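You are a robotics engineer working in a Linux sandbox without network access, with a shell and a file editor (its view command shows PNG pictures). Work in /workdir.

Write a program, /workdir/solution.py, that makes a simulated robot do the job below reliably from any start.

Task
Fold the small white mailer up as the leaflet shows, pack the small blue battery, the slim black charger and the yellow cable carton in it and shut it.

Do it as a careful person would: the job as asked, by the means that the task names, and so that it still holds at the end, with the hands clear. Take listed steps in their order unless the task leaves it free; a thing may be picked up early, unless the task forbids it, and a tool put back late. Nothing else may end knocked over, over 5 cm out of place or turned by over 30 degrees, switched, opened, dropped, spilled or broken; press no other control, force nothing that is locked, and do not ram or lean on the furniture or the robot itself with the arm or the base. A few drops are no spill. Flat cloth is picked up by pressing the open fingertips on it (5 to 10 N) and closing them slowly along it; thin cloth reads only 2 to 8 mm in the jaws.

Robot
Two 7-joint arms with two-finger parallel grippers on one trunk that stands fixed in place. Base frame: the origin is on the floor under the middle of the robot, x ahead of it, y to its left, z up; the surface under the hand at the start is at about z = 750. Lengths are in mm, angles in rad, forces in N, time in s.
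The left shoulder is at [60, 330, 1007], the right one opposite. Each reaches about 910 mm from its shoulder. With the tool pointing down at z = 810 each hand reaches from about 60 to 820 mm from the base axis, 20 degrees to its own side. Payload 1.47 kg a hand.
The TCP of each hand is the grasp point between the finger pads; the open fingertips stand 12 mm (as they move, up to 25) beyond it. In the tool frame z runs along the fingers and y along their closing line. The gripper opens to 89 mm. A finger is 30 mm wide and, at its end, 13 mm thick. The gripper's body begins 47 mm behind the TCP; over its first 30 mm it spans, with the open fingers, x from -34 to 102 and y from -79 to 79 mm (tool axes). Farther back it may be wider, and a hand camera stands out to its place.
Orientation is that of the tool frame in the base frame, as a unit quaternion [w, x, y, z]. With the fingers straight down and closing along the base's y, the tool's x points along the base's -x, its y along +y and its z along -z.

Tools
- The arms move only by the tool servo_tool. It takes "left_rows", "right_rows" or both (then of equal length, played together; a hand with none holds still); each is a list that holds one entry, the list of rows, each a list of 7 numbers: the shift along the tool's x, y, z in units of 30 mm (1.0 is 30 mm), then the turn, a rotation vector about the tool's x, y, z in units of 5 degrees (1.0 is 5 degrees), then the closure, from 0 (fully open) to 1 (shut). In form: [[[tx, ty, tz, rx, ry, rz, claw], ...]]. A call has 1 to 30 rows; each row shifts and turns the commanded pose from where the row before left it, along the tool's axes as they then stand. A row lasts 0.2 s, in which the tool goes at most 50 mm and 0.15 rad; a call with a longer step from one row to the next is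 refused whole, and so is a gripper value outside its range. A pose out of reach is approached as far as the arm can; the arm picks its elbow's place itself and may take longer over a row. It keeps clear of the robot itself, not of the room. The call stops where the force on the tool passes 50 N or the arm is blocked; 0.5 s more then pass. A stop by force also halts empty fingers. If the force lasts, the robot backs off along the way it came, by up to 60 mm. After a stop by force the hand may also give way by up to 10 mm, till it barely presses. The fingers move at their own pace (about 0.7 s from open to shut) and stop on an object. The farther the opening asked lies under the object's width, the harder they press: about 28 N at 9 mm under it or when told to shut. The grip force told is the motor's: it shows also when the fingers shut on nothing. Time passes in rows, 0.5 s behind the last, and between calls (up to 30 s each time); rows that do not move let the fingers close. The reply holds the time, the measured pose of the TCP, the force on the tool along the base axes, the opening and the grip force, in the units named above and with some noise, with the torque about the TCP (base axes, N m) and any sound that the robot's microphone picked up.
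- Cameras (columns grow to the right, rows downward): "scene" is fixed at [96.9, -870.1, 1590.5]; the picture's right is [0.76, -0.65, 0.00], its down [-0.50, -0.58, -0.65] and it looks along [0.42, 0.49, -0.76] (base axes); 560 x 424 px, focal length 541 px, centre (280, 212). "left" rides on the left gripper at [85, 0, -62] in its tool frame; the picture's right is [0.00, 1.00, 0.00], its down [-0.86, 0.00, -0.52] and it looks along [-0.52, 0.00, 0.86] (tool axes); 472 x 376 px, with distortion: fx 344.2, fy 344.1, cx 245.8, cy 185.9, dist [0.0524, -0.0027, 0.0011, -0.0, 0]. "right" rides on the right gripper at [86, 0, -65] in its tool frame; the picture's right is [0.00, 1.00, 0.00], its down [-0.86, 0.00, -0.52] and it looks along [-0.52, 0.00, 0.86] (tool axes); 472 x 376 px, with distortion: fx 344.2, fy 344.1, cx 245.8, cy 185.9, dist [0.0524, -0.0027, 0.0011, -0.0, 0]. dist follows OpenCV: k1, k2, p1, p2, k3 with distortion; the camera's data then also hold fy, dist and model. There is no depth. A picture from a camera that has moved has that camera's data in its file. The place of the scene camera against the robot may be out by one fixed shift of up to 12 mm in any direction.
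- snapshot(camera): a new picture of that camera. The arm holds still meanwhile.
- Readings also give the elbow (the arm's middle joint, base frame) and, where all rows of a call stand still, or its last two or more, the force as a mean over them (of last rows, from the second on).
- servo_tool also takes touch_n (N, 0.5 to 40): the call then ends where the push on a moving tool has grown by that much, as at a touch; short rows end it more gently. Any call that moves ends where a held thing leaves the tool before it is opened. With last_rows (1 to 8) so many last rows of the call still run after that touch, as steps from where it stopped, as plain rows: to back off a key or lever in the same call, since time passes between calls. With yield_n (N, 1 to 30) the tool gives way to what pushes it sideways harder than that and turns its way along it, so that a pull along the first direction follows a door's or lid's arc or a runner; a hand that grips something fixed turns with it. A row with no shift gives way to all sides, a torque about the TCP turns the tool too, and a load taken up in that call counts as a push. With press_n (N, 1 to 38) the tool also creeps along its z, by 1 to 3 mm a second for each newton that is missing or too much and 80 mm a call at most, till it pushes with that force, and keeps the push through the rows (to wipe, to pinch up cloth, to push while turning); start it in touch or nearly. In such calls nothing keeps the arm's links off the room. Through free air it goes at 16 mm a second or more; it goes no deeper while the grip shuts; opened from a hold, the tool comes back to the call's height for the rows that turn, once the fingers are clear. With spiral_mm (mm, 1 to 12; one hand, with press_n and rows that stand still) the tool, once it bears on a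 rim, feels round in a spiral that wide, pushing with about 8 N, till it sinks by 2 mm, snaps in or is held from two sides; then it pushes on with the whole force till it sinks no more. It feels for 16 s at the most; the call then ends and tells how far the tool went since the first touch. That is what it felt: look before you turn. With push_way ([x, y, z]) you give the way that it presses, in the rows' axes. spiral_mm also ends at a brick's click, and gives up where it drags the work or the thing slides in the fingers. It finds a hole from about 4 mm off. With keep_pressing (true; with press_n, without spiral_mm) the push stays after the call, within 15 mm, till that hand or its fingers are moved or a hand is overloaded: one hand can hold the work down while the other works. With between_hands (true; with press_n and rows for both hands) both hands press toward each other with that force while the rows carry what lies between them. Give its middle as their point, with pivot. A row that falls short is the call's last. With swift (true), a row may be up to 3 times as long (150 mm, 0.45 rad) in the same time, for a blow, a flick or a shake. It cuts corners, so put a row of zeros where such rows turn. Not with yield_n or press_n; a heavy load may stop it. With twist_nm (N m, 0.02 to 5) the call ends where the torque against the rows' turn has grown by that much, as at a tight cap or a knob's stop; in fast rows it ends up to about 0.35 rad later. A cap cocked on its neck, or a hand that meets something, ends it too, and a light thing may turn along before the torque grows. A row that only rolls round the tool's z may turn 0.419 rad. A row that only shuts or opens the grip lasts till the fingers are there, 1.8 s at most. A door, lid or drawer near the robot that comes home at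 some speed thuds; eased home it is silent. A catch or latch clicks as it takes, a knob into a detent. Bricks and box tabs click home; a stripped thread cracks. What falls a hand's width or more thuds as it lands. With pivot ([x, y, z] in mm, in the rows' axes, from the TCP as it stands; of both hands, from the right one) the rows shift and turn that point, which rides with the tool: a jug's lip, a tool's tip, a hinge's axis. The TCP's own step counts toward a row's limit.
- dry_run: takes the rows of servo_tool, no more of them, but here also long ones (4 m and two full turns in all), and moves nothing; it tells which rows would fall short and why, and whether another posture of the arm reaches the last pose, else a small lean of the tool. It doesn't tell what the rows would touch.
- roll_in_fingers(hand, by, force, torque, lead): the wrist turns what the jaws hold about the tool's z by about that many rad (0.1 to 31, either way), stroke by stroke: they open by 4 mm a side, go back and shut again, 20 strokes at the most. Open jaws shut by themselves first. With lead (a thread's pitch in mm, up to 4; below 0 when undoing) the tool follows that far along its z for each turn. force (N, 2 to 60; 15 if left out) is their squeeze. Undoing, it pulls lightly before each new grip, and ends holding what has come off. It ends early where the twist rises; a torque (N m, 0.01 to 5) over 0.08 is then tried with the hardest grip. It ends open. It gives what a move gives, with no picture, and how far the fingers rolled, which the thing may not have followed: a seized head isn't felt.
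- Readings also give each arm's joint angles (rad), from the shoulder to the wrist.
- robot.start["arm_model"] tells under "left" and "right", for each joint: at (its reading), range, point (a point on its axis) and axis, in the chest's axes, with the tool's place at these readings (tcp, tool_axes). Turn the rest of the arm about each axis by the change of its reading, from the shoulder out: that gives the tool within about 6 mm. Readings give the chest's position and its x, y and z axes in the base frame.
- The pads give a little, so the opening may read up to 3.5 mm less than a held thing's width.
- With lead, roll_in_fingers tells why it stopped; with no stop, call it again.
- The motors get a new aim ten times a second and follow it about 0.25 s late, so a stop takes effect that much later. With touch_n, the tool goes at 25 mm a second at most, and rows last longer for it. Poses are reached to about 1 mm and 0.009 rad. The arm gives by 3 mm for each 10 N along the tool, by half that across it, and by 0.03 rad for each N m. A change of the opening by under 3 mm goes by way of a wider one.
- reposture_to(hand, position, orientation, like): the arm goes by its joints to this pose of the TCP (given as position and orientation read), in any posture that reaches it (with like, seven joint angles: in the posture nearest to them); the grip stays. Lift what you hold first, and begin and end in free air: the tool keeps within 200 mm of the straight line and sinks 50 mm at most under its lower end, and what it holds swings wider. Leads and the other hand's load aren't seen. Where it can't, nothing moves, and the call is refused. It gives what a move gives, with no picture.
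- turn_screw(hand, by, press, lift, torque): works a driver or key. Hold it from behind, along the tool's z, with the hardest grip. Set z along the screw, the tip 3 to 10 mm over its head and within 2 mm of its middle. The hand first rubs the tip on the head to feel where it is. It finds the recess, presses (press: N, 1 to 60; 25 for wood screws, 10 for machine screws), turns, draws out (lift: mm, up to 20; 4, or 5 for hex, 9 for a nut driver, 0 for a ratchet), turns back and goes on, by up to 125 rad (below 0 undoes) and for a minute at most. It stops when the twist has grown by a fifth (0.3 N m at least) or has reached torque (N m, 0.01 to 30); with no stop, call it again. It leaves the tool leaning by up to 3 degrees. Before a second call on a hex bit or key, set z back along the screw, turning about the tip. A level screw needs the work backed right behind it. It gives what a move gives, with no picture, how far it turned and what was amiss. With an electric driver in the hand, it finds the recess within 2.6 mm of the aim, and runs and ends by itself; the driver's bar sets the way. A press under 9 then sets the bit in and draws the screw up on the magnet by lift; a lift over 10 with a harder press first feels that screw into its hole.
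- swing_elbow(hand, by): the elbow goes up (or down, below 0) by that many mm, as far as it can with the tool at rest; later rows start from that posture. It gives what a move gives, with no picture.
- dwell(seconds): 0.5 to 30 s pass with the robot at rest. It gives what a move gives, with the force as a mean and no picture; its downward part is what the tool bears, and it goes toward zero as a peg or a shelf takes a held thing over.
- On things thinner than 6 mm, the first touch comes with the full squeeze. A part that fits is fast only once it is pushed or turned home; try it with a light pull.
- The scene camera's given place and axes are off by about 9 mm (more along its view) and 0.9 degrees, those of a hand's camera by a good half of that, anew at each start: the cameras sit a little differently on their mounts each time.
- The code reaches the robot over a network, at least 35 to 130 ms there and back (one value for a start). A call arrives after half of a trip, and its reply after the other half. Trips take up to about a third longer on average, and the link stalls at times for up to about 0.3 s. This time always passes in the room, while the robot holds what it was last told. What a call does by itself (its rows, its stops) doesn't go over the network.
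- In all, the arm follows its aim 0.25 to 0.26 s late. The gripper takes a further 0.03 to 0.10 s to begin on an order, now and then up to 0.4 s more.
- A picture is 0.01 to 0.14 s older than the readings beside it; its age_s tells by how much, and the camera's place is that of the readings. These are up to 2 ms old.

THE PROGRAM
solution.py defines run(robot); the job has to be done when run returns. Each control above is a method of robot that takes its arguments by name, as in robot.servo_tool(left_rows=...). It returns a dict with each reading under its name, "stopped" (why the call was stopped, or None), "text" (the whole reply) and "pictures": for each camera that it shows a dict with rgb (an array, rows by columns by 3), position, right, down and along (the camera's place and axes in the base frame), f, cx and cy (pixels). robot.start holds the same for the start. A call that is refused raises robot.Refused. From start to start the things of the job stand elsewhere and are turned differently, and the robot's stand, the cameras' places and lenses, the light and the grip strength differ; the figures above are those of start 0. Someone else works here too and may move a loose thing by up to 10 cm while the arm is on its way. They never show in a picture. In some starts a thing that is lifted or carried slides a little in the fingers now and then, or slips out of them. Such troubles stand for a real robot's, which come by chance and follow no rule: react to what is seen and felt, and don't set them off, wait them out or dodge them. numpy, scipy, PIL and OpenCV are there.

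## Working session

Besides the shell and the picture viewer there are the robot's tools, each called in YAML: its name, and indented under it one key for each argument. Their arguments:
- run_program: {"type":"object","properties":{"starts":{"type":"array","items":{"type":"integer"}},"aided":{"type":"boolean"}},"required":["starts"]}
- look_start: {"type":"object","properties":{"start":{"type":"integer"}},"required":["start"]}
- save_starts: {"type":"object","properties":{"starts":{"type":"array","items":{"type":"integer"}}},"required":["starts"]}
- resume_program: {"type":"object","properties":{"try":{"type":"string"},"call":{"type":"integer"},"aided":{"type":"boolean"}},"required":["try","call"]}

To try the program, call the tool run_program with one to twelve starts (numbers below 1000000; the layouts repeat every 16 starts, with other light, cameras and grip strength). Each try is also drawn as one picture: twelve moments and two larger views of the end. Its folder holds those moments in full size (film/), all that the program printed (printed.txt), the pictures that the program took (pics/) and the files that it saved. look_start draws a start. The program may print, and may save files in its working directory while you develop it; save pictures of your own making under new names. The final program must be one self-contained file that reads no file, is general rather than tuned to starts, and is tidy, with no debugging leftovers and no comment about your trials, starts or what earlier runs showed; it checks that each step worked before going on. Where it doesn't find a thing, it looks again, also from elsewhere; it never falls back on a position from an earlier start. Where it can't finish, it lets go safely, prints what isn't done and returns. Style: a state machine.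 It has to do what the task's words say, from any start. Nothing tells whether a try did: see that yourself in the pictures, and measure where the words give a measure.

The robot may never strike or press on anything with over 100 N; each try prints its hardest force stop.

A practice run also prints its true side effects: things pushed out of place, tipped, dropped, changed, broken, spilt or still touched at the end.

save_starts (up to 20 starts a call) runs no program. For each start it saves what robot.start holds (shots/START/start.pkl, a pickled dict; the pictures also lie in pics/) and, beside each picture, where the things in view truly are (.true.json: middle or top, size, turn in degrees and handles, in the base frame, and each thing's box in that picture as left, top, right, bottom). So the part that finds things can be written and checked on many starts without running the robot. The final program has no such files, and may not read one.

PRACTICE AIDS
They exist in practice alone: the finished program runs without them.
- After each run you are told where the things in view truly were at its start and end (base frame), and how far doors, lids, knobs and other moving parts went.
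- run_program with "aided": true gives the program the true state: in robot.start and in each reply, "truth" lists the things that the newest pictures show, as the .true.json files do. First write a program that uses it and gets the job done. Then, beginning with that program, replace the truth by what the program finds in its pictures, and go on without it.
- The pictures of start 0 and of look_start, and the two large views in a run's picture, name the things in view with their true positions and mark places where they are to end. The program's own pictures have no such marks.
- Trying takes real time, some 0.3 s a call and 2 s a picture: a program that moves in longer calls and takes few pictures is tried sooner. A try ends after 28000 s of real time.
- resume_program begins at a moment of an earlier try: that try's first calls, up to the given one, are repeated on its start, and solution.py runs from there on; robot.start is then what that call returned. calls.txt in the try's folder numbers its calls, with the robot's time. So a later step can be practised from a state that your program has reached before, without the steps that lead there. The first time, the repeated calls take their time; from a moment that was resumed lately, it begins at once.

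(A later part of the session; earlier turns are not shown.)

run_program:
  starts: [268,269,270,271,273,274,275,276,277,278,279,282]

```text
start 268: the program ran to its end; ended at 757 s after 378 calls; force stops 0; side effects: none; picture: runs/114_start268/film.png
truly, at the start (base frame, mm): small white mailer middle [432.0, 64.0, 751.0], turned -77.0 degrees; small blue battery middle [669.0, 242.0, 759.0], turned 46.0 degrees; small white mailer inside top [436.0, 65.0, 753.0], turned -77.0 degrees; slim black charger middle [610.0, -81.0, 758.0], turned 92.0 degrees; yellow cable carton middle [590.0, -194.0, 758.0], turned -111.0 degrees; small white mailer left back ear middle [488.0, 187.0, 751.0], turned to 0.0 degrees (shut 90.0, open 0.0); small white mailer left wall top middle [398.0, 215.0, 751.0], turned to -0.0 degrees (shut 90.0, open 0.0); small white mailer left inner wall middle [390.0, 248.0, 751.0], turned to -0.0 degrees (shut 90.0, open 0.0); small white mailer left lid wing middle [570.0, 198.0, 751.0], turned to 0.0 degrees (shut 90.0, open 0.0); small white mailer left outer wall middle [405.0, 181.0, 751.0], turned to -0.0 degrees (shut 90.0, open 0.0); small white mailer back wall middle [513.0, 82.0, 751.0], turned to -0.0 degrees (shut 90.0, open 0.0); small white mailer lid middle [592.0, 100.0, 751.0], turned to -0.0 degrees (shut 90.0, open 0.0); small white mailer left front ear middle [329.0, 151.0, 751.0], turned to -0.0 degrees (shut 90.0, open 0.0); small white mailer right inner wall middle [474.0, -120.0, 751.0], turned to -0.0 degrees (shut 90.0, open 0.0); small white mailer right wall top middle [466.0, -87.0, 751.0], turned to -0.0 degrees (shut 90.0, open 0.0); small white mailer tuck flap middle [668.0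, 117.0, 751.0], turned to -0.0 degrees (shut 90.0, open 0.0)
truly, at the end (base frame, mm): small white mailer left wall top middle [402.0, 124.0, 815.0], turned to 88.6 degrees (shut 90.0, open 0.0); small white mailer left outer wall middle [402.0, 127.0, 783.0], turned to 89.5 degrees (shut 90.0, open 0.0); small white mailer left lid wing middle [406.0, 116.0, 789.0], turned to 89.9 degrees (shut 90.0, open 0.0); small white mailer left inner wall middle [402.0, 120.0, 784.0], turned to 90.7 degrees (shut 90.0, open 0.0); small white mailer left front ear middle [370.0, 124.0, 784.0], turned to 89.4 degrees (shut 90.0, open 0.0); small white mailer right wall top middle [401.0, -47.0, 814.0], turned to 92.3 degrees (shut 90.0, open 0.0); small white mailer lid middle [404.0, 38.0, 812.0], turned to 93.2 degrees (shut 90.0, open 0.0); small white mailer right outer wall middle [401.0, -50.0, 783.0], turned to 89.5 degrees (shut 90.0, open 0.0); small white mailer right lid wing middle [404.0, -39.0, 789.0], turned to 90.0 degrees (shut 90.0, open 0.0); small white mailer right front ear middle [369.0, -46.0, 784.0], turned to 89.5 degrees (shut 90.0, open 0.0); small white mailer right inner wall middle [401.0, -43.0, 784.0], turned to 87.0 degrees (shut 90.0, open 0.0); small white mailer back wall middle [453.0, 38.0, 783.0], turned to 89.4 degrees (shut 90.0, open 0.0); small white mailer tuck flap middle [354.0, 39.0, 782.0], turned to 86.0 degrees (shut 90.0, open 0.0); small white mailer front wall middle [347.0, 39.0, 783.0], turned to 84.2 degrees (shut 90.0, open 0.0); mailer leaflet middle [653.0, -492.0, 883.0], turned -98.0 degrees
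truly, parts that move: small white mailer left back ear turns from 90 (shut) to 0 (open) degrees: 0 at the start, -39.1 to 172 on the way, 89.4 at the end; small white mailer left wall top turns from 90 (shut) to 0 (open) degrees: -0 at the start, -0 to 95.6 on the way, 88.6 at the end; small white mailer left inner wall turns from 90 (shut) to 0 (open) degrees: -0 at the start, -0 to 103.5 on the way, 90.7 at the end; small white mailer left lid wing turns from 90 (shut) to 0 (open) degrees: 0 at the start, 0 to 172 on the way, 89.9 at the end; small white mailer left outer wall turns from 90 (shut) to 0 (open) degrees: -0 at the start, -0 to 90.7 on the way, 89.5 at the end; small white mailer back wall turns from 90 (shut) to 0 (open) degrees: -0 at the start, -0 to 152.1 on the way, 89.4 at the end; small white mailer lid turns from 90 (shut) to 0 (open) degrees: -0 at the start, -5.2 to 93.2 on the way, 93.2 at the end; small white mailer left front ear turns from 90 (shut) to 0 (open) degrees: -0 at the start, -28.2 to 172 on the way, 89.4 at the end
Trouble in "fold the right ears": the mailer is not where it was
Trouble in "pack the cable carton": the yellow cable carton is not where it was
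The mailer is folded, packed and shut.

start 269: the program ran to its end; ended at 986 s after 486 calls; force stops 1, the hardest at 51 N; side effects: none; picture: runs/114_start269/film.png
truly, at the start (base frame, mm): small white mailer middle [457.0, -38.0, 751.0], turned 162.0 degrees; small blue battery middle [528.0, 151.0, 759.0], turned 45.0 degrees; small white mailer inside top [456.0, -41.0, 753.0], turned 162.0 degrees; slim black charger middle [645.0, -216.0, 758.0], turned -44.0 degrees; yellow cable carton middle [636.0, -340.0, 758.0], turned -56.0 degrees; small white mailer right front ear middle [380.0, 73.0, 751.0], turned to -0.0 degrees (shut 90.0, open 0.0); small white mailer front wall middle [482.0, 41.0, 751.0], turned to 0.0 degrees (shut 90.0, open 0.0); small white mailer right outer wall middle [343.0, -1.0, 751.0], turned to -0.0 degrees (shut 90.0, open 0.0); small white mailer tuck flap middle [384.0, -268.0, 751.0], turned to -0.0 degrees (shut 90.0, open 0.0); small white mailer right wall top middle [310.0, 9.0, 751.0], turned to -0.0 degrees (shut 90.0, open 0.0); small white mailer left front ear middle [585.0, 8.0, 751.0], turned to -0.0 degrees (shut 90.0, open 0.0); small white mailer right inner wall middle [277.0, 19.0, 751.0], turned to -0.0 degrees (shut 90.0, open 0.0); small white mailer left lid wing middle [503.0, -225.0, 751.0], turned to 0.0 degrees (shut 90.0, open 0.0); small white mailer lid middle [408.0, -194.0, 751.0], turned to -0.0 degrees (shut 90.0, open 0.0); small white mailer right lid wing middle [312.0, -164.0, 751.0], turned to 0.0 degrees (shut 90.0, open 0.0); small white mailer right back ear middle [330.0, -83.0, 751.0], turned to 0.0 degrees (shut 90.0, open 0.0)
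truly, at the end (base frame, mm): small white mailer middle [370.0, -29.0, 751.0], turned -91.0 degrees; small blue battery middle [358.0, -41.0, 762.0], turned -91.0 degrees; small white mailer inside top [374.0, -29.0, 753.0], turned -91.0 degrees; slim black charger middle [349.0, 5.0, 761.0], turned 89.0 degrees; yellow cable carton middle [361.0, -89.0, 761.0], turned -91.0 degrees; small white mailer right lid wing middle [407.0, -107.0, 866.0], turned to 90.5 degrees (shut 90.0, open 0.0); small white mailer left lid wing middle [410.0, 52.0, 866.0], turned to 76.6 degrees (shut 90.0, open 0.0); small white mailer tuck flap middle [407.0, -30.0, 913.0], turned to 95.1 degrees (shut 90.0, open 0.0); small white mailer left wall top middle [372.0, 56.0, 814.0], turned to 93.4 degrees (shut 90.0, open 0.0); small white mailer right wall top middle [369.0, -115.0, 814.0], turned to 94.5 degrees (shut 90.0, open 0.0); small white mailer left front ear middle [340.0, 56.0, 783.0], turned to 89.4 degrees (shut 90.0, open 0.0); small white mailer lid middle [431.0, -30.0, 864.0], turned to 0.7 degrees (shut 90.0, open 0.0); small white mailer left outer wall middle [372.0, 59.0, 783.0], turned to 89.5 degrees (shut 90.0, open 0.0); small white mailer left inner wall middle [372.0, 52.0, 783.0], turned to 86.0 degrees (shut 90.0, open 0.0); small white mailer right outer wall middle [369.0, -118.0, 783.0], turned to 89.5 degrees (shut 90.0, open 0.0); small white mailer right front ear middle [337.0, -114.0, 783.0], turned to 89.4 degrees (shut 90.0, open 0.0)
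truly, parts that move: small white mailer right front ear turns from 90 (shut) to 0 (open) degrees: -0 at the start, -29.9 to 172 on the way, 89.4 at the end; small white mailer front wall turns from 90 (shut) to 0 (open) degrees: 0 at the start, 0 to 148 on the way, 84.9 at the end; small white mailer right outer wall turns from 90 (shut) to 0 (open) degrees: -0 at the start, -0 to 90.7 on the way, 89.5 at the end; small white mailer tuck flap turns from 90 (shut) to 0 (open) degrees: -0 at the start, -0.5 to 172 on the way, 95.1 at the end; small white mailer right wall top turns from 90 (shut) to 0 (open) degrees: -0 at the start, -1.1 to 96.2 on the way, 94.5 at the end; small white mailer left front ear turns from 90 (shut) to 0 (open) degrees: -0 at the start, -29.9 to 172 on the way, 89.4 at the end; small white mailer right inner wall turns from 90 (shut) to 0 (open) degrees: -0 at the start, -0.1 to 101.4 on the way, 84.9 at the end; small white mailer left lid wing turns from 90 (shut) to 0 (open) degrees: 0 at the start, 0 to 154 on the way, 76.6 at the end
Trouble in "pack the battery": the small blue battery is not in the fingers
Trouble in "pack the battery": the small blue battery is not in the fingers
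Trouble in "shut the lid": the side wall is not under the fingers
Trouble in "shut the lid": the arm stopped (stopped in row 7 (right hand): the force on the tool passed its limit at 51 N (the readings are from after the stop); the commanded pose is now the measured one)
Trouble in "shut the lid": the side wall is not under the fingers
Trouble in "shut the lid": the flap is not in the fingers
Trouble in "shut the lid": the flap is not in the fingers
Trouble in "shut the lid": the flap is not in the fingers
Trouble in "shut the lid": the flap is not in the fingers
Trouble in "shut the lid": the flap is not in the fingers
Not done: shut the lid

start 270: the program ran to its end; ended at 669 s after 351 calls; force stops 0; side effects: none; picture: runs/114_start270/film.png
truly, at the start (base frame, mm): small white mailer middle [480.0, -29.0, 751.0], turned -63.0 degrees; small blue battery middle [563.0, 220.0, 759.0], turned 41.0 degrees; small white mailer inside top [484.0, -27.0, 753.0], turned -63.0 degrees; slim black charger middle [561.0, -391.0, 758.0], turned 63.0 degrees; yellow cable carton middle [655.0, -299.0, 758.0], turned 7.0 degrees; small white mailer right front ear middle [456.0, -162.0, 751.0], turned to -0.0 degrees (shut 90.0, open 0.0); small white mailer left front ear middle [359.0, 30.0, 751.0], turned to -0.0 degrees (shut 90.0, open 0.0); small white mailer left outer wall middle [426.0, 78.0, 751.0], turned to -0.0 degrees (shut 90.0, open 0.0); small white mailer left wall top middle [411.0, 109.0, 751.0], turned to -0.0 degrees (shut 90.0, open 0.0); small white mailer left inner wall middle [396.0, 140.0, 751.0], turned to -0.0 degrees (shut 90.0, open 0.0); small white mailer left back ear middle [505.0, 104.0, 751.0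], turned to 0.0 degrees (shut 90.0, open 0.0); small white mailer front wall middle [406.0, -66.0, 751.0], turned to 0.0 degrees (shut 90.0, open 0.0); small white mailer right outer wall middle [534.0, -136.0, 751.0], turned to -0.0 degrees (shut 90.0, open 0.0); small white mailer right wall top middle [550.0, -168.0, 751.0], turned to -0.0 degrees (shut 90.0, open 0.0); small white mailer right inner wall middle [565.0, -198.0, 751.0], turned to -0.0 degrees (shut 90.0, open 0.0); small white mailer back wall middle [555.0, 8.0, 751.0], turned to -0.0 degrees (shut 90.0, open 0.0)
truly, at the end (base frame, mm): small white mailer left wall top middle [390.0, 39.0, 814.0], turned to 91.4 degrees (shut 90.0, open 0.0); small white mailer left outer wall middle [390.0, 42.0, 783.0], turned to 89.6 degrees (shut 90.0, open 0.0); small white mailer left lid wing middle [392.0, 31.0, 789.0], turned to 90.3 degrees (shut 90.0, open 0.0); small white mailer left inner wall middle [390.0, 35.0, 784.0], turned to 87.9 degrees (shut 90.0, open 0.0); small white mailer left front ear middle [358.0, 40.0, 783.0], turned to 89.4 degrees (shut 90.0, open 0.0); small white mailer right wall top middle [386.0, -131.0, 814.0], turned to 94.3 degrees (shut 90.0, open 0.0); small white mailer lid middle [389.0, -46.0, 812.0], turned to 92.5 degrees (shut 90.0, open 0.0); small white mailer right outer wall middle [386.0, -135.0, 783.0], turned to 89.6 degrees (shut 90.0, open 0.0); small white mailer right lid wing middle [389.0, -123.0, 789.0], turned to 90.3 degrees (shut 90.0, open 0.0); small white mailer right front ear middle [355.0, -131.0, 783.0], turned to 89.5 degrees (shut 90.0, open 0.0); small white mailer right inner wall middle [386.0, -128.0, 783.0], turned to 85.0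 degrees (shut 90.0, open 0.0); small white mailer back wall middle [439.0, -47.0, 783.0], turned to 90.2 degrees (shut 90.0, open 0.0); small white mailer tuck flap middle [340.0, -45.0, 782.0], turned to 86.9 degrees (shut 90.0, open 0.0); small white mailer front wall middle [334.0, -45.0, 783.0], turned to 84.9 degrees (shut 90.0, open 0.0); mailer leaflet middle [595.0, -655.0, 883.0], turned -90.0 degrees
truly, parts that move: small white mailer right front ear turns from 90 (shut) to 0 (open) degrees: -0 at the start, -1.7 to 172 on the way, 89.5 at the end; small white mailer left front ear turns from 90 (shut) to 0 (open) degrees: -0 at the start, -1.2 to 172 on the way, 89.4 at the end; small white mailer left outer wall turns from 90 (shut) to 0 (open) degrees: -0 at the start, -0 to 90.6 on the way, 89.6 at the end; small white mailer left wall top turns from 90 (shut) to 0 (open) degrees: -0 at the start, -0 to 97.7 on the way, 91.4 at the end; small white mailer left inner wall turns from 90 (shut) to 0 (open) degrees: -0 at the start, -0 to 109.1 on the way, 87.9 at the end; small white mailer left back ear turns from 90 (shut) to 0 (open) degrees: 0 at the start, -47.2 to 172 on the way, 89.4 at the end; small white mailer front wall turns from 90 (shut) to 0 (open) degrees: 0 at the start, 0 to 135 on the way, 84.9 at the end; small white mailer right outer wall turns from 90 (shut) to 0 (open) degrees: -0 at the start, -0 to 90.7 on the way, 89.6 at the end
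The mailer is folded, packed and shut.

start 271: the program ran to its end; ended at 696 s after 359 calls; force stops 0; side effects: none; picture: runs/114_start271/film.png
truly, at the start (base frame, mm): small white mailer middle [478.0, 22.0, 751.0], turned -81.0 degrees; small blue battery middle [532.0, 260.0, 759.0], turned 156.0 degrees; small white mailer inside top [482.0, 23.0, 753.0], turned -81.0 degrees; slim black charger middle [591.0, -328.0, 758.0], turned 149.0 degrees; yellow cable carton middle [651.0, -177.0, 758.0], turned -46.0 degrees; small white mailer left outer wall middle [459.0, 141.0, 752.0], turned to 0.0 degrees (shut 90.0, open 0.0); small white mailer left wall top middle [454.0, 175.0, 752.0], turned to 0.0 degrees (shut 90.0, open 0.0); small white mailer left inner wall middle [449.0, 209.0, 752.0], turned to 0.0 degrees (shut 90.0, open 0.0); small white mailer left front ear middle [381.0, 116.0, 751.0], turned to 0.0 degrees (shut 90.0, open 0.0); small white mailer right inner wall middle [506.0, -164.0, 752.0], turned to 0.0 degrees (shut 90.0, open 0.0); small white mailer right front ear middle [413.0, -97.0, 751.0], turned to 0.0 degrees (shut 90.0, open 0.0); small white mailer left back ear middle [542.0, 141.0, 751.0], turned to 0.0 degrees (shut 90.0, open 0.0); small white mailer right wall top middle [501.0, -131.0, 752.0], turned to 0.0 degrees (shut 90.0, open 0.0); small white mailer right outer wall middle [496.0, -96.0, 752.0], turned to 0.0 degrees (shut 90.0, open 0.0); small white mailer front wall middle [396.0, 10.0, 751.0], turned to 0.0 degrees (shut 90.0, open 0.0); small white mailer back wall middle [560.0, 35.0, 751.0], turned to -0.0 degrees (shut 90.0, open 0.0)
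truly, at the end (base frame, mm): small white mailer left wall top middle [378.0, 84.0, 815.0], turned to 89.7 degrees (shut 90.0, open 0.0); small white mailer left outer wall middle [378.0, 87.0, 783.0], turned to 89.5 degrees (shut 90.0, open 0.0); small white mailer left lid wing middle [382.0, 76.0, 789.0], turned to 89.5 degrees (shut 90.0, open 0.0); small white mailer left front ear middle [346.0, 84.0, 784.0], turned to 89.4 degrees (shut 90.0, open 0.0); small white mailer right wall top middle [374.0, -87.0, 814.0], turned to 93.5 degrees (shut 90.0, open 0.0); small white mailer lid middle [379.0, -1.0, 812.0], turned to 94.4 degrees (shut 90.0, open 0.0); small white mailer right outer wall middle [374.0, -90.0, 783.0], turned to 89.5 degrees (shut 90.0, open 0.0); small white mailer right lid wing middle [379.0, -78.0, 789.0], turned to 90.1 degrees (shut 90.0, open 0.0); small white mailer right inner wall middle [374.0, -83.0, 783.0], turned to 85.8 degrees (shut 90.0, open 0.0); small white mailer right front ear middle [343.0, -86.0, 784.0], turned to 89.4 degrees (shut 90.0, open 0.0); small white mailer right back ear middle [404.0, -87.0, 782.0], turned to 89.4 degrees (shut 90.0, open 0.0); small white mailer back wall middle [428.0, -2.0, 783.0], turned to 88.2 degrees (shut 90.0, open 0.0); small white mailer tuck flap middle [329.0, 0.0, 782.0], turned to 84.8 degrees (shut 90.0, open 0.0); small white mailer front wall middle [322.0, 0.0, 783.0], turned to 84.6 degrees (shut 90.0, open 0.0)
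truly, parts that move: small white mailer left outer wall turns from 90 (shut) to 0 (open) degrees: 0 at the start, 0 to 90.5 on the way, 89.5 at the end; small white mailer left wall top turns from 90 (shut) to 0 (open) degrees: 0 at the start, -1.1 to 97.1 on the way, 89.7 at the end; small white mailer left inner wall turns from 90 (shut) to 0 (open) degrees: 0 at the start, -0.4 to 106.9 on the way, 89.7 at the end; small white mailer left front ear turns from 90 (shut) to 0 (open) degrees: 0 at the start, -31.8 to 172 on the way, 89.4 at the end; small white mailer right inner wall turns from 90 (shut) to 0 (open) degrees: 0 at the start, 0 to 108.7 on the way, 85.8 at the end; small white mailer right front ear turns from 90 (shut) to 0 (open) degrees: 0 at the start, -31.8 to 172 on the way, 89.4 at the end; small white mailer left back ear turns from 90 (shut) to 0 (open) degrees: 0 at the start, -51.1 to 172 on the way, 89.4 at the end; small white mailer right wall top turns from 90 (shut) to 0 (open) degrees: 0 at the start, -1.1 to 97.8 on the way, 93.5 at the end
The mailer is folded, packed and shut.

start 273: the program ran to its end; ended at 753 s after 358 calls; force stops 0; side effects: none; picture: runs/114_start273/film.png
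truly, at the start (base frame, mm): small white mailer middle [592.0, -20.0, 751.0], turned 159.0 degrees; small blue battery middle [719.0, 205.0, 759.0], turned -171.0 degrees; small white mailer inside top [591.0, -24.0, 753.0], turned 159.0 degrees; slim black charger middle [636.0, -304.0, 758.0], turned 56.0 degrees; yellow cable carton middle [799.0, -206.0, 758.0], turned -159.0 degrees; small white mailer right front ear middle [521.0, 94.0, 751.0], turned to -0.0 degrees (shut 90.0, open 0.0); small white mailer right inner wall middle [416.0, 47.0, 751.0], turned to -0.0 degrees (shut 90.0, open 0.0); small white mailer right wall top middle [448.0, 35.0, 751.0], turned to -0.0 degrees (shut 90.0, open 0.0); small white mailer right outer wall middle [480.0, 22.0, 751.0], turned to -0.0 degrees (shut 90.0, open 0.0); small white mailer right back ear middle [463.0, -58.0, 751.0], turned to 0.0 degrees (shut 90.0, open 0.0); small white mailer front wall middle [622.0, 57.0, 751.0], turned to 0.0 degrees (shut 90.0, open 0.0); small white mailer back wall middle [563.0, -98.0, 751.0], turned to -0.0 degrees (shut 90.0, open 0.0); small white mailer tuck flap middle [507.0, -247.0, 751.0], turned to -0.0 degrees (shut 90.0, open 0.0); small white mailer right lid wing middle [440.0, -138.0, 751.0], turned to 0.0 degrees (shut 90.0, open 0.0); small white mailer lid middle [534.0, -174.0, 751.0], turned to -0.0 degrees (shut 90.0, open 0.0); small white mailer left front ear middle [722.0, 18.0, 751.0], turned to -0.0 degrees (shut 90.0, open 0.0)
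truly, at the end (base frame, mm): small white mailer left wall top middle [447.0, 100.0, 815.0], turned to 88.8 degrees (shut 90.0, open 0.0); small white mailer left outer wall middle [447.0, 104.0, 783.0], turned to 89.5 degrees (shut 90.0, open 0.0); small white mailer left lid wing middle [449.0, 92.0, 789.0], turned to 90.6 degrees (shut 90.0, open 0.0); small white mailer left inner wall middle [447.0, 97.0, 784.0], turned to 90.5 degrees (shut 90.0, open 0.0); small white mailer left front ear middle [415.0, 101.0, 784.0], turned to 89.4 degrees (shut 90.0, open 0.0); small white mailer right wall top middle [445.0, -70.0, 814.0], turned to 93.4 degrees (shut 90.0, open 0.0); small white mailer lid middle [447.0, 15.0, 812.0], turned to 92.6 degrees (shut 90.0, open 0.0); small white mailer right outer wall middle [445.0, -73.0, 783.0], turned to 89.6 degrees (shut 90.0, open 0.0); small white mailer right lid wing middle [448.0, -61.0, 789.0], turned to 91.4 degrees (shut 90.0, open 0.0); small white mailer right front ear middle [413.0, -70.0, 784.0], turned to 89.4 degrees (shut 90.0, open 0.0); small white mailer right inner wall middle [445.0, -66.0, 783.0], turned to 85.9 degrees (shut 90.0, open 0.0); small white mailer back wall middle [497.0, 15.0, 783.0], turned to 90.1 degrees (shut 90.0, open 0.0); small white mailer tuck flap middle [398.0, 16.0, 782.0], turned to 86.8 degrees (shut 90.0, open 0.0); small white mailer front wall middle [392.0, 16.0, 783.0], turned to 84.6 degrees (shut 90.0, open 0.0)
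truly, parts that move: small white mailer right front ear turns from 90 (shut) to 0 (open) degrees: -0 at the start, -27.9 to 172 on the way, 89.4 at the end; small white mailer right inner wall turns from 90 (shut) to 0 (open) degrees: -0 at the start, -0.1 to 109 on the way, 85.9 at the end; small white mailer right wall top turns from 90 (shut) to 0 (open) degrees: -0 at the start, -1 to 96.2 on the way, 93.4 at the end; small white mailer right outer wall turns from 90 (shut) to 0 (open) degrees: -0 at the start, -0.2 to 90.7 on the way, 89.6 at the end; small white mailer right back ear turns from 90 (shut) to 0 (open) degrees: 0 at the start, -39.2 to 172 on the way, 89.4 at the end; small white mailer front wall turns from 90 (shut) to 0 (open) degrees: 0 at the start, 0 to 147.3 on the way, 84.6 at the end; small white mailer back wall turns from 90 (shut) to 0 (open) degrees: -0 at the start, -0 to 152.1 on the way, 90.1 at the end; small white mailer tuck flap turns from 90 (shut) to 0 (open) degrees: -0 at the start, -0.5 to 112.2 on the way, 86.8 at the end
Trouble in "pack the charger": the slim black charger is not in the fingers
The mailer is folded, packed and shut.

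start 274: the program ran to its end; ended at 689 s after 354 calls; force stops 0; side effects: none; picture: runs/114_start274/film.png
truly, at the start (base frame, mm): small white mailer middle [385.0, 43.0, 751.0], turned -105.0 degrees; small blue battery middle [581.0, 199.0, 759.0], turned 66.0 degrees; small white mailer inside top [389.0, 42.0, 753.0], turned -105.0 degrees; slim black charger middle [581.0, -183.0, 758.0], turned 5.0 degrees; yellow cable carton middle [589.0, -277.0, 758.0], turned 8.0 degrees; small white mailer left wall top middle [424.0, 192.0, 751.0], turned to -0.0 degrees (shut 90.0, open 0.0); small white mailer left outer wall middle [415.0, 159.0, 751.0], turned to -0.0 degrees (shut 90.0, open 0.0); small white mailer left inner wall middle [433.0, 225.0, 751.0], turned to -0.0 degrees (shut 90.0, open 0.0); small white mailer left front ear middle [333.0, 167.0, 751.0], turned to -0.0 degrees (shut 90.0, open 0.0); small white mailer left back ear middle [491.0, 126.0, 751.0], turned to 0.0 degrees (shut 90.0, open 0.0); small white mailer right lid wing middle [519.0, -96.0, 751.0], turned to 0.0 degrees (shut 90.0, open 0.0); small white mailer right back ear middle [437.0, -82.0, 751.0], turned to 0.0 degrees (shut 90.0, open 0.0); small white mailer front wall middle [305.0, 64.0, 751.0], turned to 0.0 degrees (shut 90.0, open 0.0); small white mailer back wall middle [466.0, 22.0, 751.0], turned to -0.0 degrees (shut 90.0, open 0.0); small white mailer left lid wing middle [569.0, 98.0, 751.0], turned to 0.0 degrees (shut 90.0, open 0.0); small white mailer right inner wall middle [337.0, -140.0, 751.0], turned to -0.0 degrees (shut 90.0, open 0.0)
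truly, at the end (base frame, mm): small white mailer left wall top middle [378.0, 111.0, 815.0], turned to 88.5 degrees (shut 90.0, open 0.0); small white mailer left outer wall middle [378.0, 114.0, 783.0], turned to 89.5 degrees (shut 90.0, open 0.0); small white mailer left lid wing middle [382.0, 102.0, 789.0], turned to 90.6 degrees (shut 90.0, open 0.0); small white mailer left inner wall middle [378.0, 107.0, 784.0], turned to 90.9 degrees (shut 90.0, open 0.0); small white mailer left front ear middle [347.0, 111.0, 783.0], turned to 89.4 degrees (shut 90.0, open 0.0); small white mailer right wall top middle [378.0, -60.0, 814.0], turned to 94.7 degrees (shut 90.0, open 0.0); small white mailer lid middle [380.0, 26.0, 812.0], turned to 93.0 degrees (shut 90.0, open 0.0); small white mailer right outer wall middle [378.0, -63.0, 783.0], turned to 89.6 degrees (shut 90.0, open 0.0); small white mailer right lid wing middle [381.0, -51.0, 789.0], turned to 90.6 degrees (shut 90.0, open 0.0); small white mailer right front ear middle [347.0, -59.0, 783.0], turned to 89.4 degrees (shut 90.0, open 0.0); small white mailer right inner wall middle [378.0, -56.0, 783.0], turned to 84.6 degrees (shut 90.0, open 0.0); small white mailer back wall middle [430.0, 25.0, 783.0], turned to 89.6 degrees (shut 90.0, open 0.0); small white mailer tuck flap middle [330.0, 26.0, 782.0], turned to 86.3 degrees (shut 90.0, open 0.0); small white mailer front wall middle [324.0, 26.0, 783.0], turned to 85.1 degrees (shut 90.0, open 0.0); mailer leaflet middle [591.0, -554.0, 883.0], turned -93.0 degrees
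truly, parts that move: small white mailer left wall top turns from 90 (shut) to 0 (open) degrees: -0 at the start, -0 to 96.4 on the way, 88.5 at the end; small white mailer left outer wall turns from 90 (shut) to 0 (open) degrees: -0 at the start, -0 to 90.7 on the way, 89.5 at the end; small white mailer left inner wall turns from 90 (shut) to 0 (open) degrees: -0 at the start, -0 to 101.2 on the way, 90.9 at the end; small white mailer left front ear turns from 90 (shut) to 0 (open) degrees: -0 at the start, -33 to 172 on the way, 89.4 at the end; small white mailer left back ear turns from 90 (shut) to 0 (open) degrees: 0 at the start, -41.6 to 172 on the way, 89.4 at the end; small white mailer right lid wing turns from 90 (shut) to 0 (open) degrees: 0 at the start, 0 to 172 on the way, 90.6 at the end; small white mailer right back ear turns from 90 (shut) to 0 (open) degrees: 0 at the start, -41.6 to 172 on the way, 89.4 at the end; small white mailer front wall turns from 90 (shut) to 0 (open) degrees: 0 at the start, 0 to 148.8 on the way, 85.1 at the end
Trouble in "pack the battery": the fingers met the top of the small blue battery
The mailer is folded, packed and shut.

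start 275: the program ran to its end; ended at 693 s after 345 calls; force stops 0; side effects: none; picture: runs/114_start275/film.png
truly, at the start (base frame, mm): small white mailer middle [473.0, -58.0, 751.0], turned -69.0 degrees; small blue battery middle [569.0, 198.0, 759.0], turned -42.0 degrees; small white mailer inside top [477.0, -56.0, 753.0], turned -69.0 degrees; slim black charger middle [677.0, -167.0, 758.0], turned -6.0 degrees; yellow cable carton middle [684.0, -325.0, 758.0], turned -42.0 degrees; small white mailer left inner wall middle [404.0, 118.0, 751.0], turned to -0.0 degrees (shut 90.0, open 0.0); small white mailer left wall top middle [417.0, 86.0, 751.0], turned to -0.0 degrees (shut 90.0, open 0.0); small white mailer left outer wall middle [429.0, 54.0, 751.0], turned to -0.0 degrees (shut 90.0, open 0.0); small white mailer right front ear middle [436.0, -188.0, 751.0], turned to -0.0 degrees (shut 90.0, open 0.0); small white mailer left front ear middle [358.0, 13.0, 751.0], turned to -0.0 degrees (shut 90.0, open 0.0); small white mailer right outer wall middle [517.0, -170.0, 751.0], turned to -0.0 degrees (shut 90.0, open 0.0); small white mailer left back ear middle [510.0, 72.0, 751.0], turned to 0.0 degrees (shut 90.0, open 0.0); small white mailer right wall top middle [530.0, -202.0, 751.0], turned to -0.0 degrees (shut 90.0, open 0.0); small white mailer front wall middle [396.0, -88.0, 751.0], turned to 0.0 degrees (shut 90.0, open 0.0); small white mailer right inner wall middle [542.0, -234.0, 751.0], turned to -0.0 degrees (shut 90.0, open 0.0); small white mailer right back ear middle [588.0, -128.0, 751.0], turned to 0.0 degrees (shut 90.0, open 0.0)
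truly, at the end (base frame, mm): small white mailer left wall top middle [382.0, 40.0, 815.0], turned to 87.1 degrees (shut 90.0, open 0.0); small white mailer left outer wall middle [382.0, 43.0, 783.0], turned to 89.5 degrees (shut 90.0, open 0.0); small white mailer left lid wing middle [386.0, 32.0, 789.0], turned to 90.7 degrees (shut 90.0, open 0.0); small white mailer left inner wall middle [382.0, 36.0, 784.0], turned to 92.2 degrees (shut 90.0, open 0.0); small white mailer left front ear middle [350.0, 40.0, 784.0], turned to 89.4 degrees (shut 90.0, open 0.0); small white mailer right wall top middle [382.0, -130.0, 814.0], turned to 92.1 degrees (shut 90.0, open 0.0); small white mailer lid middle [384.0, -45.0, 812.0], turned to 93.3 degrees (shut 90.0, open 0.0); small white mailer right outer wall middle [382.0, -134.0, 783.0], turned to 89.5 degrees (shut 90.0, open 0.0); small white mailer right lid wing middle [386.0, -122.0, 789.0], turned to 90.8 degrees (shut 90.0, open 0.0); small white mailer right front ear middle [350.0, -130.0, 784.0], turned to 89.6 degrees (shut 90.0, open 0.0); small white mailer right inner wall middle [382.0, -127.0, 784.0], turned to 87.3 degrees (shut 90.0, open 0.0); small white mailer back wall middle [434.0, -45.0, 783.0], turned to 89.4 degrees (shut 90.0, open 0.0); small white mailer tuck flap middle [334.0, -45.0, 782.0], turned to 86.0 degrees (shut 90.0, open 0.0); small white mailer front wall middle [327.0, -45.0, 783.0], turned to 84.3 degrees (shut 90.0, open 0.0); red switch of the socket block middle [430.0, 405.0, 778.0], turned to -12.0 degrees (shut -12.0, open 12.0); mailer leaflet middle [601.0, -613.0, 883.0], turned -95.0 degrees
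truly, parts that move: small white mailer left inner wall turns from 90 (shut) to 0 (open) degrees: -0 at the start, -0 to 108.6 on the way, 92.2 at the end; small white mailer left wall top turns from 90 (shut) to 0 (open) degrees: -0 at the start, -0 to 96.5 on the way, 87.1 at the end; small white mailer left outer wall turns from 90 (shut) to 0 (open) degrees: -0 at the start, -0 to 90.7 on the way, 89.5 at the end; small white mailer right front ear turns from 90 (shut) to 0 (open) degrees: -0 at the start, -1.5 to 172 on the way, 89.6 at the end; small white mailer left front ear turns from 90 (shut) to 0 (open) degrees: -0 at the start, -0 to 172 on the way, 89.4 at the end; small white mailer right outer wall turns from 90 (shut) to 0 (open) degrees: -0 at the start, -0.2 to 90.7 on the way, 89.5 at the end; small white mailer left back ear turns from 90 (shut) to 0 (open) degrees: 0 at the start, -43.6 to 172 on the way, 89.4 at the end; small white mailer right wall top turns from 90 (shut) to 0 (open) degrees: -0 at the start, -1.2 to 96.7 on the way, 92.1 at the end
The mailer is folded, packed and shut.

start 276: the program ran to its end; ended at 701 s after 361 calls; force stops 0; side effects: none; picture: runs/114_start276/film.png
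truly, at the start (base frame, mm): small white mailer middle [515.0, 186.0, 751.0], turned 159.0 degrees; small blue battery middle [636.0, 347.0, 759.0], turned -174.0 degrees; small white mailer inside top [513.0, 182.0, 753.0], turned 159.0 degrees; slim black charger middle [627.0, -95.0, 758.0], turned -134.0 degrees; yellow cable carton middle [627.0, -180.0, 758.0], turned -80.0 degrees; small white mailer right front ear middle [444.0, 301.0, 751.0], turned to -0.0 degrees (shut 90.0, open 0.0); small white mailer tuck flap middle [427.0, -40.0, 751.0], turned to -0.0 degrees (shut 90.0, open 0.0); small white mailer front wall middle [545.0, 263.0, 751.0], turned to -0.0 degrees (shut 90.0, open 0.0); small white mailer right outer wall middle [403.0, 229.0, 751.0], turned to -0.0 degrees (shut 90.0, open 0.0); small white mailer right wall top middle [370.0, 242.0, 751.0], turned to -0.0 degrees (shut 90.0, open 0.0); small white mailer right inner wall middle [339.0, 254.0, 751.0], turned to -0.0 degrees (shut 90.0, open 0.0); small white mailer lid middle [455.0, 33.0, 751.0], turned to -0.0 degrees (shut 90.0, open 0.0); red switch of the socket block middle [430.0, 555.0, 778.0], turned to -12.0 degrees (shut -12.0, open 12.0); small white mailer left lid wing middle [549.0, -3.0, 751.0], turned to 0.0 degrees (shut 90.0, open 0.0); small white mailer right lid wing middle [362.0, 69.0, 751.0], turned to 0.0 degrees (shut 90.0, open 0.0); small white mailer right back ear middle [385.0, 149.0, 751.0], turned to 0.0 degrees (shut 90.0, open 0.0)
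truly, at the end (base frame, mm): small white mailer left wall top middle [374.0, 180.0, 815.0], turned to 86.8 degrees (shut 90.0, open 0.0); small white mailer left outer wall middle [374.0, 183.0, 783.0], turned to 89.6 degrees (shut 90.0, open 0.0); small white mailer left lid wing middle [376.0, 172.0, 789.0], turned to 89.9 degrees (shut 90.0, open 0.0); small white mailer left inner wall middle [373.0, 176.0, 784.0], turned to 92.5 degrees (shut 90.0, open 0.0); small white mailer left front ear middle [342.0, 181.0, 784.0], turned to 89.4 degrees (shut 90.0, open 0.0); small white mailer right wall top middle [369.0, 10.0, 814.0], turned to 93.2 degrees (shut 90.0, open 0.0); small white mailer lid middle [372.0, 95.0, 812.0], turned to 92.4 degrees (shut 90.0, open 0.0); small white mailer right outer wall middle [368.0, 6.0, 783.0], turned to 89.6 degrees (shut 90.0, open 0.0); small white mailer right lid wing middle [371.0, 18.0, 789.0], turned to 90.3 degrees (shut 90.0, open 0.0); small white mailer right front ear middle [337.0, 11.0, 784.0], turned to 89.4 degrees (shut 90.0, open 0.0); small white mailer right inner wall middle [369.0, 13.0, 783.0], turned to 86.1 degrees (shut 90.0, open 0.0); small white mailer back wall middle [422.0, 93.0, 783.0], turned to 90.3 degrees (shut 90.0, open 0.0); small white mailer tuck flap middle [323.0, 96.0, 782.0], turned to 87.0 degrees (shut 90.0, open 0.0); small white mailer front wall middle [317.0, 96.0, 783.0], turned to 84.6 degrees (shut 90.0, open 0.0); mailer leaflet middle [588.0, -470.0, 883.0], turned -91.0 degrees
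truly, parts that move: small white mailer right front ear turns from 90 (shut) to 0 (open) degrees: -0 at the start, -31.4 to 172 on the way, 89.4 at the end; small white mailer tuck flap turns from 90 (shut) to 0 (open) degrees: -0 at the start, -0.1 to 112.5 on the way, 87 at the end; small white mailer front wall turns from 90 (shut) to 0 (open) degrees: -0 at the start, -0 to 148.4 on the way, 84.6 at the end; small white mailer right outer wall turns from 90 (shut) to 0 (open) degrees: -0 at the start, -0.2 to 90.8 on the way, 89.6 at the end; small white mailer right wall top turns from 90 (shut) to 0 (open) degrees: -0 at the start, -1.1 to 93.2 on the way, 93.2 at the end; small white mailer right inner wall turns from 90 (shut) to 0 (open) degrees: -0 at the start, -0.1 to 109 on the way, 86.1 at the end; small white mailer lid turns from 90 (shut) to 0 (open) degrees: -0 at the start, -6.4 to 93.6 on the way, 92.4 at the end; red switch of the socket block turns from -12 (shut) to 12 (open) degrees: -12 at the start, -12 to -12 on the way, -12 at the end
The mailer is folded, packed and shut.

start 277: the program ran to its end; ended at 730 s after 360 calls; force stops 0; side effects: none; picture: runs/114_start277/film.png
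truly, at the start (base frame, mm): small white mailer middle [436.0, 34.0, 751.0], turned -84.0 degrees; small blue battery middle [587.0, 328.0, 759.0], turned -5.0 degrees; small white mailer inside top [440.0, 34.0, 753.0], turned -84.0 degrees; slim black charger middle [631.0, -311.0, 758.0], turned -91.0 degrees; yellow cable carton middle [707.0, -158.0, 758.0], turned -111.0 degrees; small white mailer left wall top middle [420.0, 188.0, 751.0], turned to -0.0 degrees (shut 90.0, open 0.0); small white mailer left outer wall middle [424.0, 153.0, 751.0], turned to -0.0 degrees (shut 90.0, open 0.0); small white mailer left inner wall middle [417.0, 221.0, 751.0], turned to -0.0 degrees (shut 90.0, open 0.0); small white mailer right inner wall middle [456.0, -154.0, 751.0], turned to -0.0 degrees (shut 90.0, open 0.0); small white mailer right wall top middle [453.0, -120.0, 751.0], turned to -0.0 degrees (shut 90.0, open 0.0); small white mailer left back ear middle [506.0, 149.0, 751.0], turned to 0.0 degrees (shut 90.0, open 0.0); small white mailer left front ear middle [344.0, 132.0, 751.0], turned to -0.0 degrees (shut 90.0, open 0.0); small white mailer right outer wall middle [449.0, -86.0, 751.0], turned to -0.0 degrees (shut 90.0, open 0.0); small white mailer right front ear middle [367.0, -82.0, 751.0], turned to -0.0 degrees (shut 90.0, open 0.0); small white mailer left lid wing middle [589.0, 150.0, 751.0], turned to 0.0 degrees (shut 90.0, open 0.0); small white mailer back wall middle [519.0, 42.0, 751.0], turned to -0.0 degrees (shut 90.0, open 0.0)
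truly, at the end (base frame, mm): small white mailer left wall top middle [397.0, 105.0, 814.0], turned to 91.2 degrees (shut 90.0, open 0.0); small white mailer left outer wall middle [397.0, 108.0, 783.0], turned to 89.5 degrees (shut 90.0, open 0.0); small white mailer left lid wing middle [400.0, 97.0, 789.0], turned to 90.2 degrees (shut 90.0, open 0.0); small white mailer left inner wall middle [397.0, 101.0, 784.0], turned to 88.1 degrees (shut 90.0, open 0.0); small white mailer left front ear middle [365.0, 105.0, 784.0], turned to 89.4 degrees (shut 90.0, open 0.0); small white mailer right wall top middle [394.0, -65.0, 814.0], turned to 93.5 degrees (shut 90.0, open 0.0); small white mailer lid middle [398.0, 20.0, 812.0], turned to 93.0 degrees (shut 90.0, open 0.0); small white mailer right outer wall middle [394.0, -69.0, 783.0], turned to 89.6 degrees (shut 90.0, open 0.0); small white mailer right lid wing middle [398.0, -57.0, 789.0], turned to 91.0 degrees (shut 90.0, open 0.0); small white mailer right front ear middle [363.0, -65.0, 784.0], turned to 89.4 degrees (shut 90.0, open 0.0); small white mailer right inner wall middle [394.0, -62.0, 783.0], turned to 85.8 degrees (shut 90.0, open 0.0); small white mailer back wall middle [447.0, 19.0, 783.0], turned to 89.6 degrees (shut 90.0, open 0.0); small white mailer tuck flap middle [348.0, 21.0, 782.0], turned to 86.3 degrees (shut 90.0, open 0.0); small white mailer front wall middle [341.0, 21.0, 783.0], turned to 84.7 degrees (shut 90.0, open 0.0)
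truly, parts that move: small white mailer left wall top turns from 90 (shut) to 0 (open) degrees: -0 at the start, -0 to 96.4 on the way, 91.2 at the end; small white mailer left outer wall turns from 90 (shut) to 0 (open) degrees: -0 at the start, -0 to 90.6 on the way, 89.5 at the end; small white mailer left inner wall turns from 90 (shut) to 0 (open) degrees: -0 at the start, -0 to 106.6 on the way, 88.1 at the end; small white mailer right inner wall turns from 90 (shut) to 0 (open) degrees: -0 at the start, -0.2 to 108.4 on the way, 85.8 at the end; small white mailer right wall top turns from 90 (shut) to 0 (open) degrees: -0 at the start, -1.1 to 95.6 on the way, 93.5 at the end; small white mailer left back ear turns from 90 (shut) to 0 (open) degrees: 0 at the start, -42.3 to 172 on the way, 89.4 at the end; small white mailer left front ear turns from 90 (shut) to 0 (open) degrees: -0 at the start, -33.7 to 172 on the way, 89.4 at the end; small white mailer right outer wall turns from 90 (shut) to 0 (open) degrees: -0 at the start, -0 to 90.7 on the way, 89.6 at the end
Trouble in "pack the charger": the slim black charger is not in the fingers
The mailer is folded, packed and shut.

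start 278: the program ran to its end; ended at 679 s after 333 calls; force stops 0; side effects: none; picture: runs/114_start278/film.png
truly, at the start (base frame, mm): small white mailer middle [571.0, 96.0, 751.0], turned -50.0 degrees; small blue battery middle [681.0, 348.0, 759.0], turned 177.0 degrees; small white mailer inside top [574.0, 98.0, 753.0], turned -50.0 degrees; slim black charger middle [795.0, -64.0, 758.0], turned -29.0 degrees; yellow cable carton middle [789.0, -208.0, 758.0], turned -32.0 degrees; small white mailer left inner wall middle [449.0, 240.0, 751.0], turned to -0.0 degrees (shut 90.0, open 0.0); small white mailer left wall top middle [471.0, 214.0, 751.0], turned to -0.0 degrees (shut 90.0, open 0.0); small white mailer left outer wall middle [493.0, 187.0, 751.0], turned to -0.0 degrees (shut 90.0, open 0.0); small white mailer left front ear middle [439.0, 125.0, 751.0], turned to -0.0 degrees (shut 90.0, open 0.0); small white mailer left back ear middle [564.0, 230.0, 751.0], turned to 0.0 degrees (shut 90.0, open 0.0); red switch of the socket block middle [530.0, 455.0, 778.0], turned to -12.0 degrees (shut -12.0, open 12.0); small white mailer right front ear middle [578.0, -39.0, 751.0], turned to -0.0 degrees (shut 90.0, open 0.0); small white mailer front wall middle [508.0, 42.0, 751.0], turned to 0.0 degrees (shut 90.0, open 0.0); small white mailer left lid wing middle [632.0, 278.0, 751.0], turned to 0.0 degrees (shut 90.0, open 0.0); small white mailer back wall middle [635.0, 149.0, 751.0], turned to -0.0 degrees (shut 90.0, open 0.0); small white mailer right outer wall middle [649.0, 4.0, 751.0], turned to -0.0 degrees (shut 90.0, open 0.0)
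truly, at the end (base frame, mm): small white mailer left wall top middle [444.0, 156.0, 814.0], turned to 93.2 degrees (shut 90.0, open 0.0); small white mailer left outer wall middle [444.0, 160.0, 783.0], turned to 89.6 degrees (shut 90.0, open 0.0); small white mailer left lid wing middle [447.0, 148.0, 789.0], turned to 89.9 degrees (shut 90.0, open 0.0); small white mailer left inner wall middle [444.0, 152.0, 783.0], turned to 86.2 degrees (shut 90.0, open 0.0); small white mailer left front ear middle [412.0, 157.0, 784.0], turned to 89.4 degrees (shut 90.0, open 0.0); small white mailer right wall top middle [440.0, -14.0, 814.0], turned to 93.2 degrees (shut 90.0, open 0.0); small white mailer lid middle [444.0, 71.0, 812.0], turned to 93.3 degrees (shut 90.0, open 0.0); small white mailer right outer wall middle [440.0, -18.0, 783.0], turned to 89.5 degrees (shut 90.0, open 0.0); small white mailer right lid wing middle [444.0, -6.0, 789.0], turned to 91.0 degrees (shut 90.0, open 0.0); small white mailer right inner wall middle [440.0, -10.0, 783.0], turned to 86.1 degrees (shut 90.0, open 0.0); small white mailer right front ear middle [408.0, -13.0, 784.0], turned to 89.4 degrees (shut 90.0, open 0.0); small white mailer back wall middle [494.0, 70.0, 783.0], turned to 89.4 degrees (shut 90.0, open 0.0); small white mailer tuck flap middle [394.0, 72.0, 782.0], turned to 86.0 degrees (shut 90.0, open 0.0); small white mailer front wall middle [388.0, 72.0, 783.0], turned to 84.6 degrees (shut 90.0, open 0.0)
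truly, parts that move: small white mailer left inner wall turns from 90 (shut) to 0 (open) degrees: -0 at the start, -0 to 100.9 on the way, 86.2 at the end; small white mailer left wall top turns from 90 (shut) to 0 (open) degrees: -0 at the start, -0 to 96.9 on the way, 93.2 at the end; small white mailer left outer wall turns from 90 (shut) to 0 (open) degrees: -0 at the start, -0 to 90.4 on the way, 89.6 at the end; small white mailer left front ear turns from 90 (shut) to 0 (open) degrees: -0 at the start, -29.6 to 172 on the way, 89.4 at the end; small white mailer left back ear turns from 90 (shut) to 0 (open) degrees: 0 at the start, -50.9 to 172 on the way, 89.4 at the end; red switch of the socket block turns from -12 (shut) to 12 (open) degrees: -12 at the start, -12 to -12 on the way, -12 at the end; small white mailer right front ear turns from 90 (shut) to 0 (open) degrees: -0 at the start, -29.6 to 172 on the way, 89.4 at the end; small white mailer front wall turns from 90 (shut) to 0 (open) degrees: 0 at the start, 0 to 147.9 on the way, 84.6 at the end
The mailer is folded, packed and shut.

start 279: the program ran to its end; ended at 661 s after 341 calls; force stops 0; side effects: none; picture: runs/114_start279/film.png
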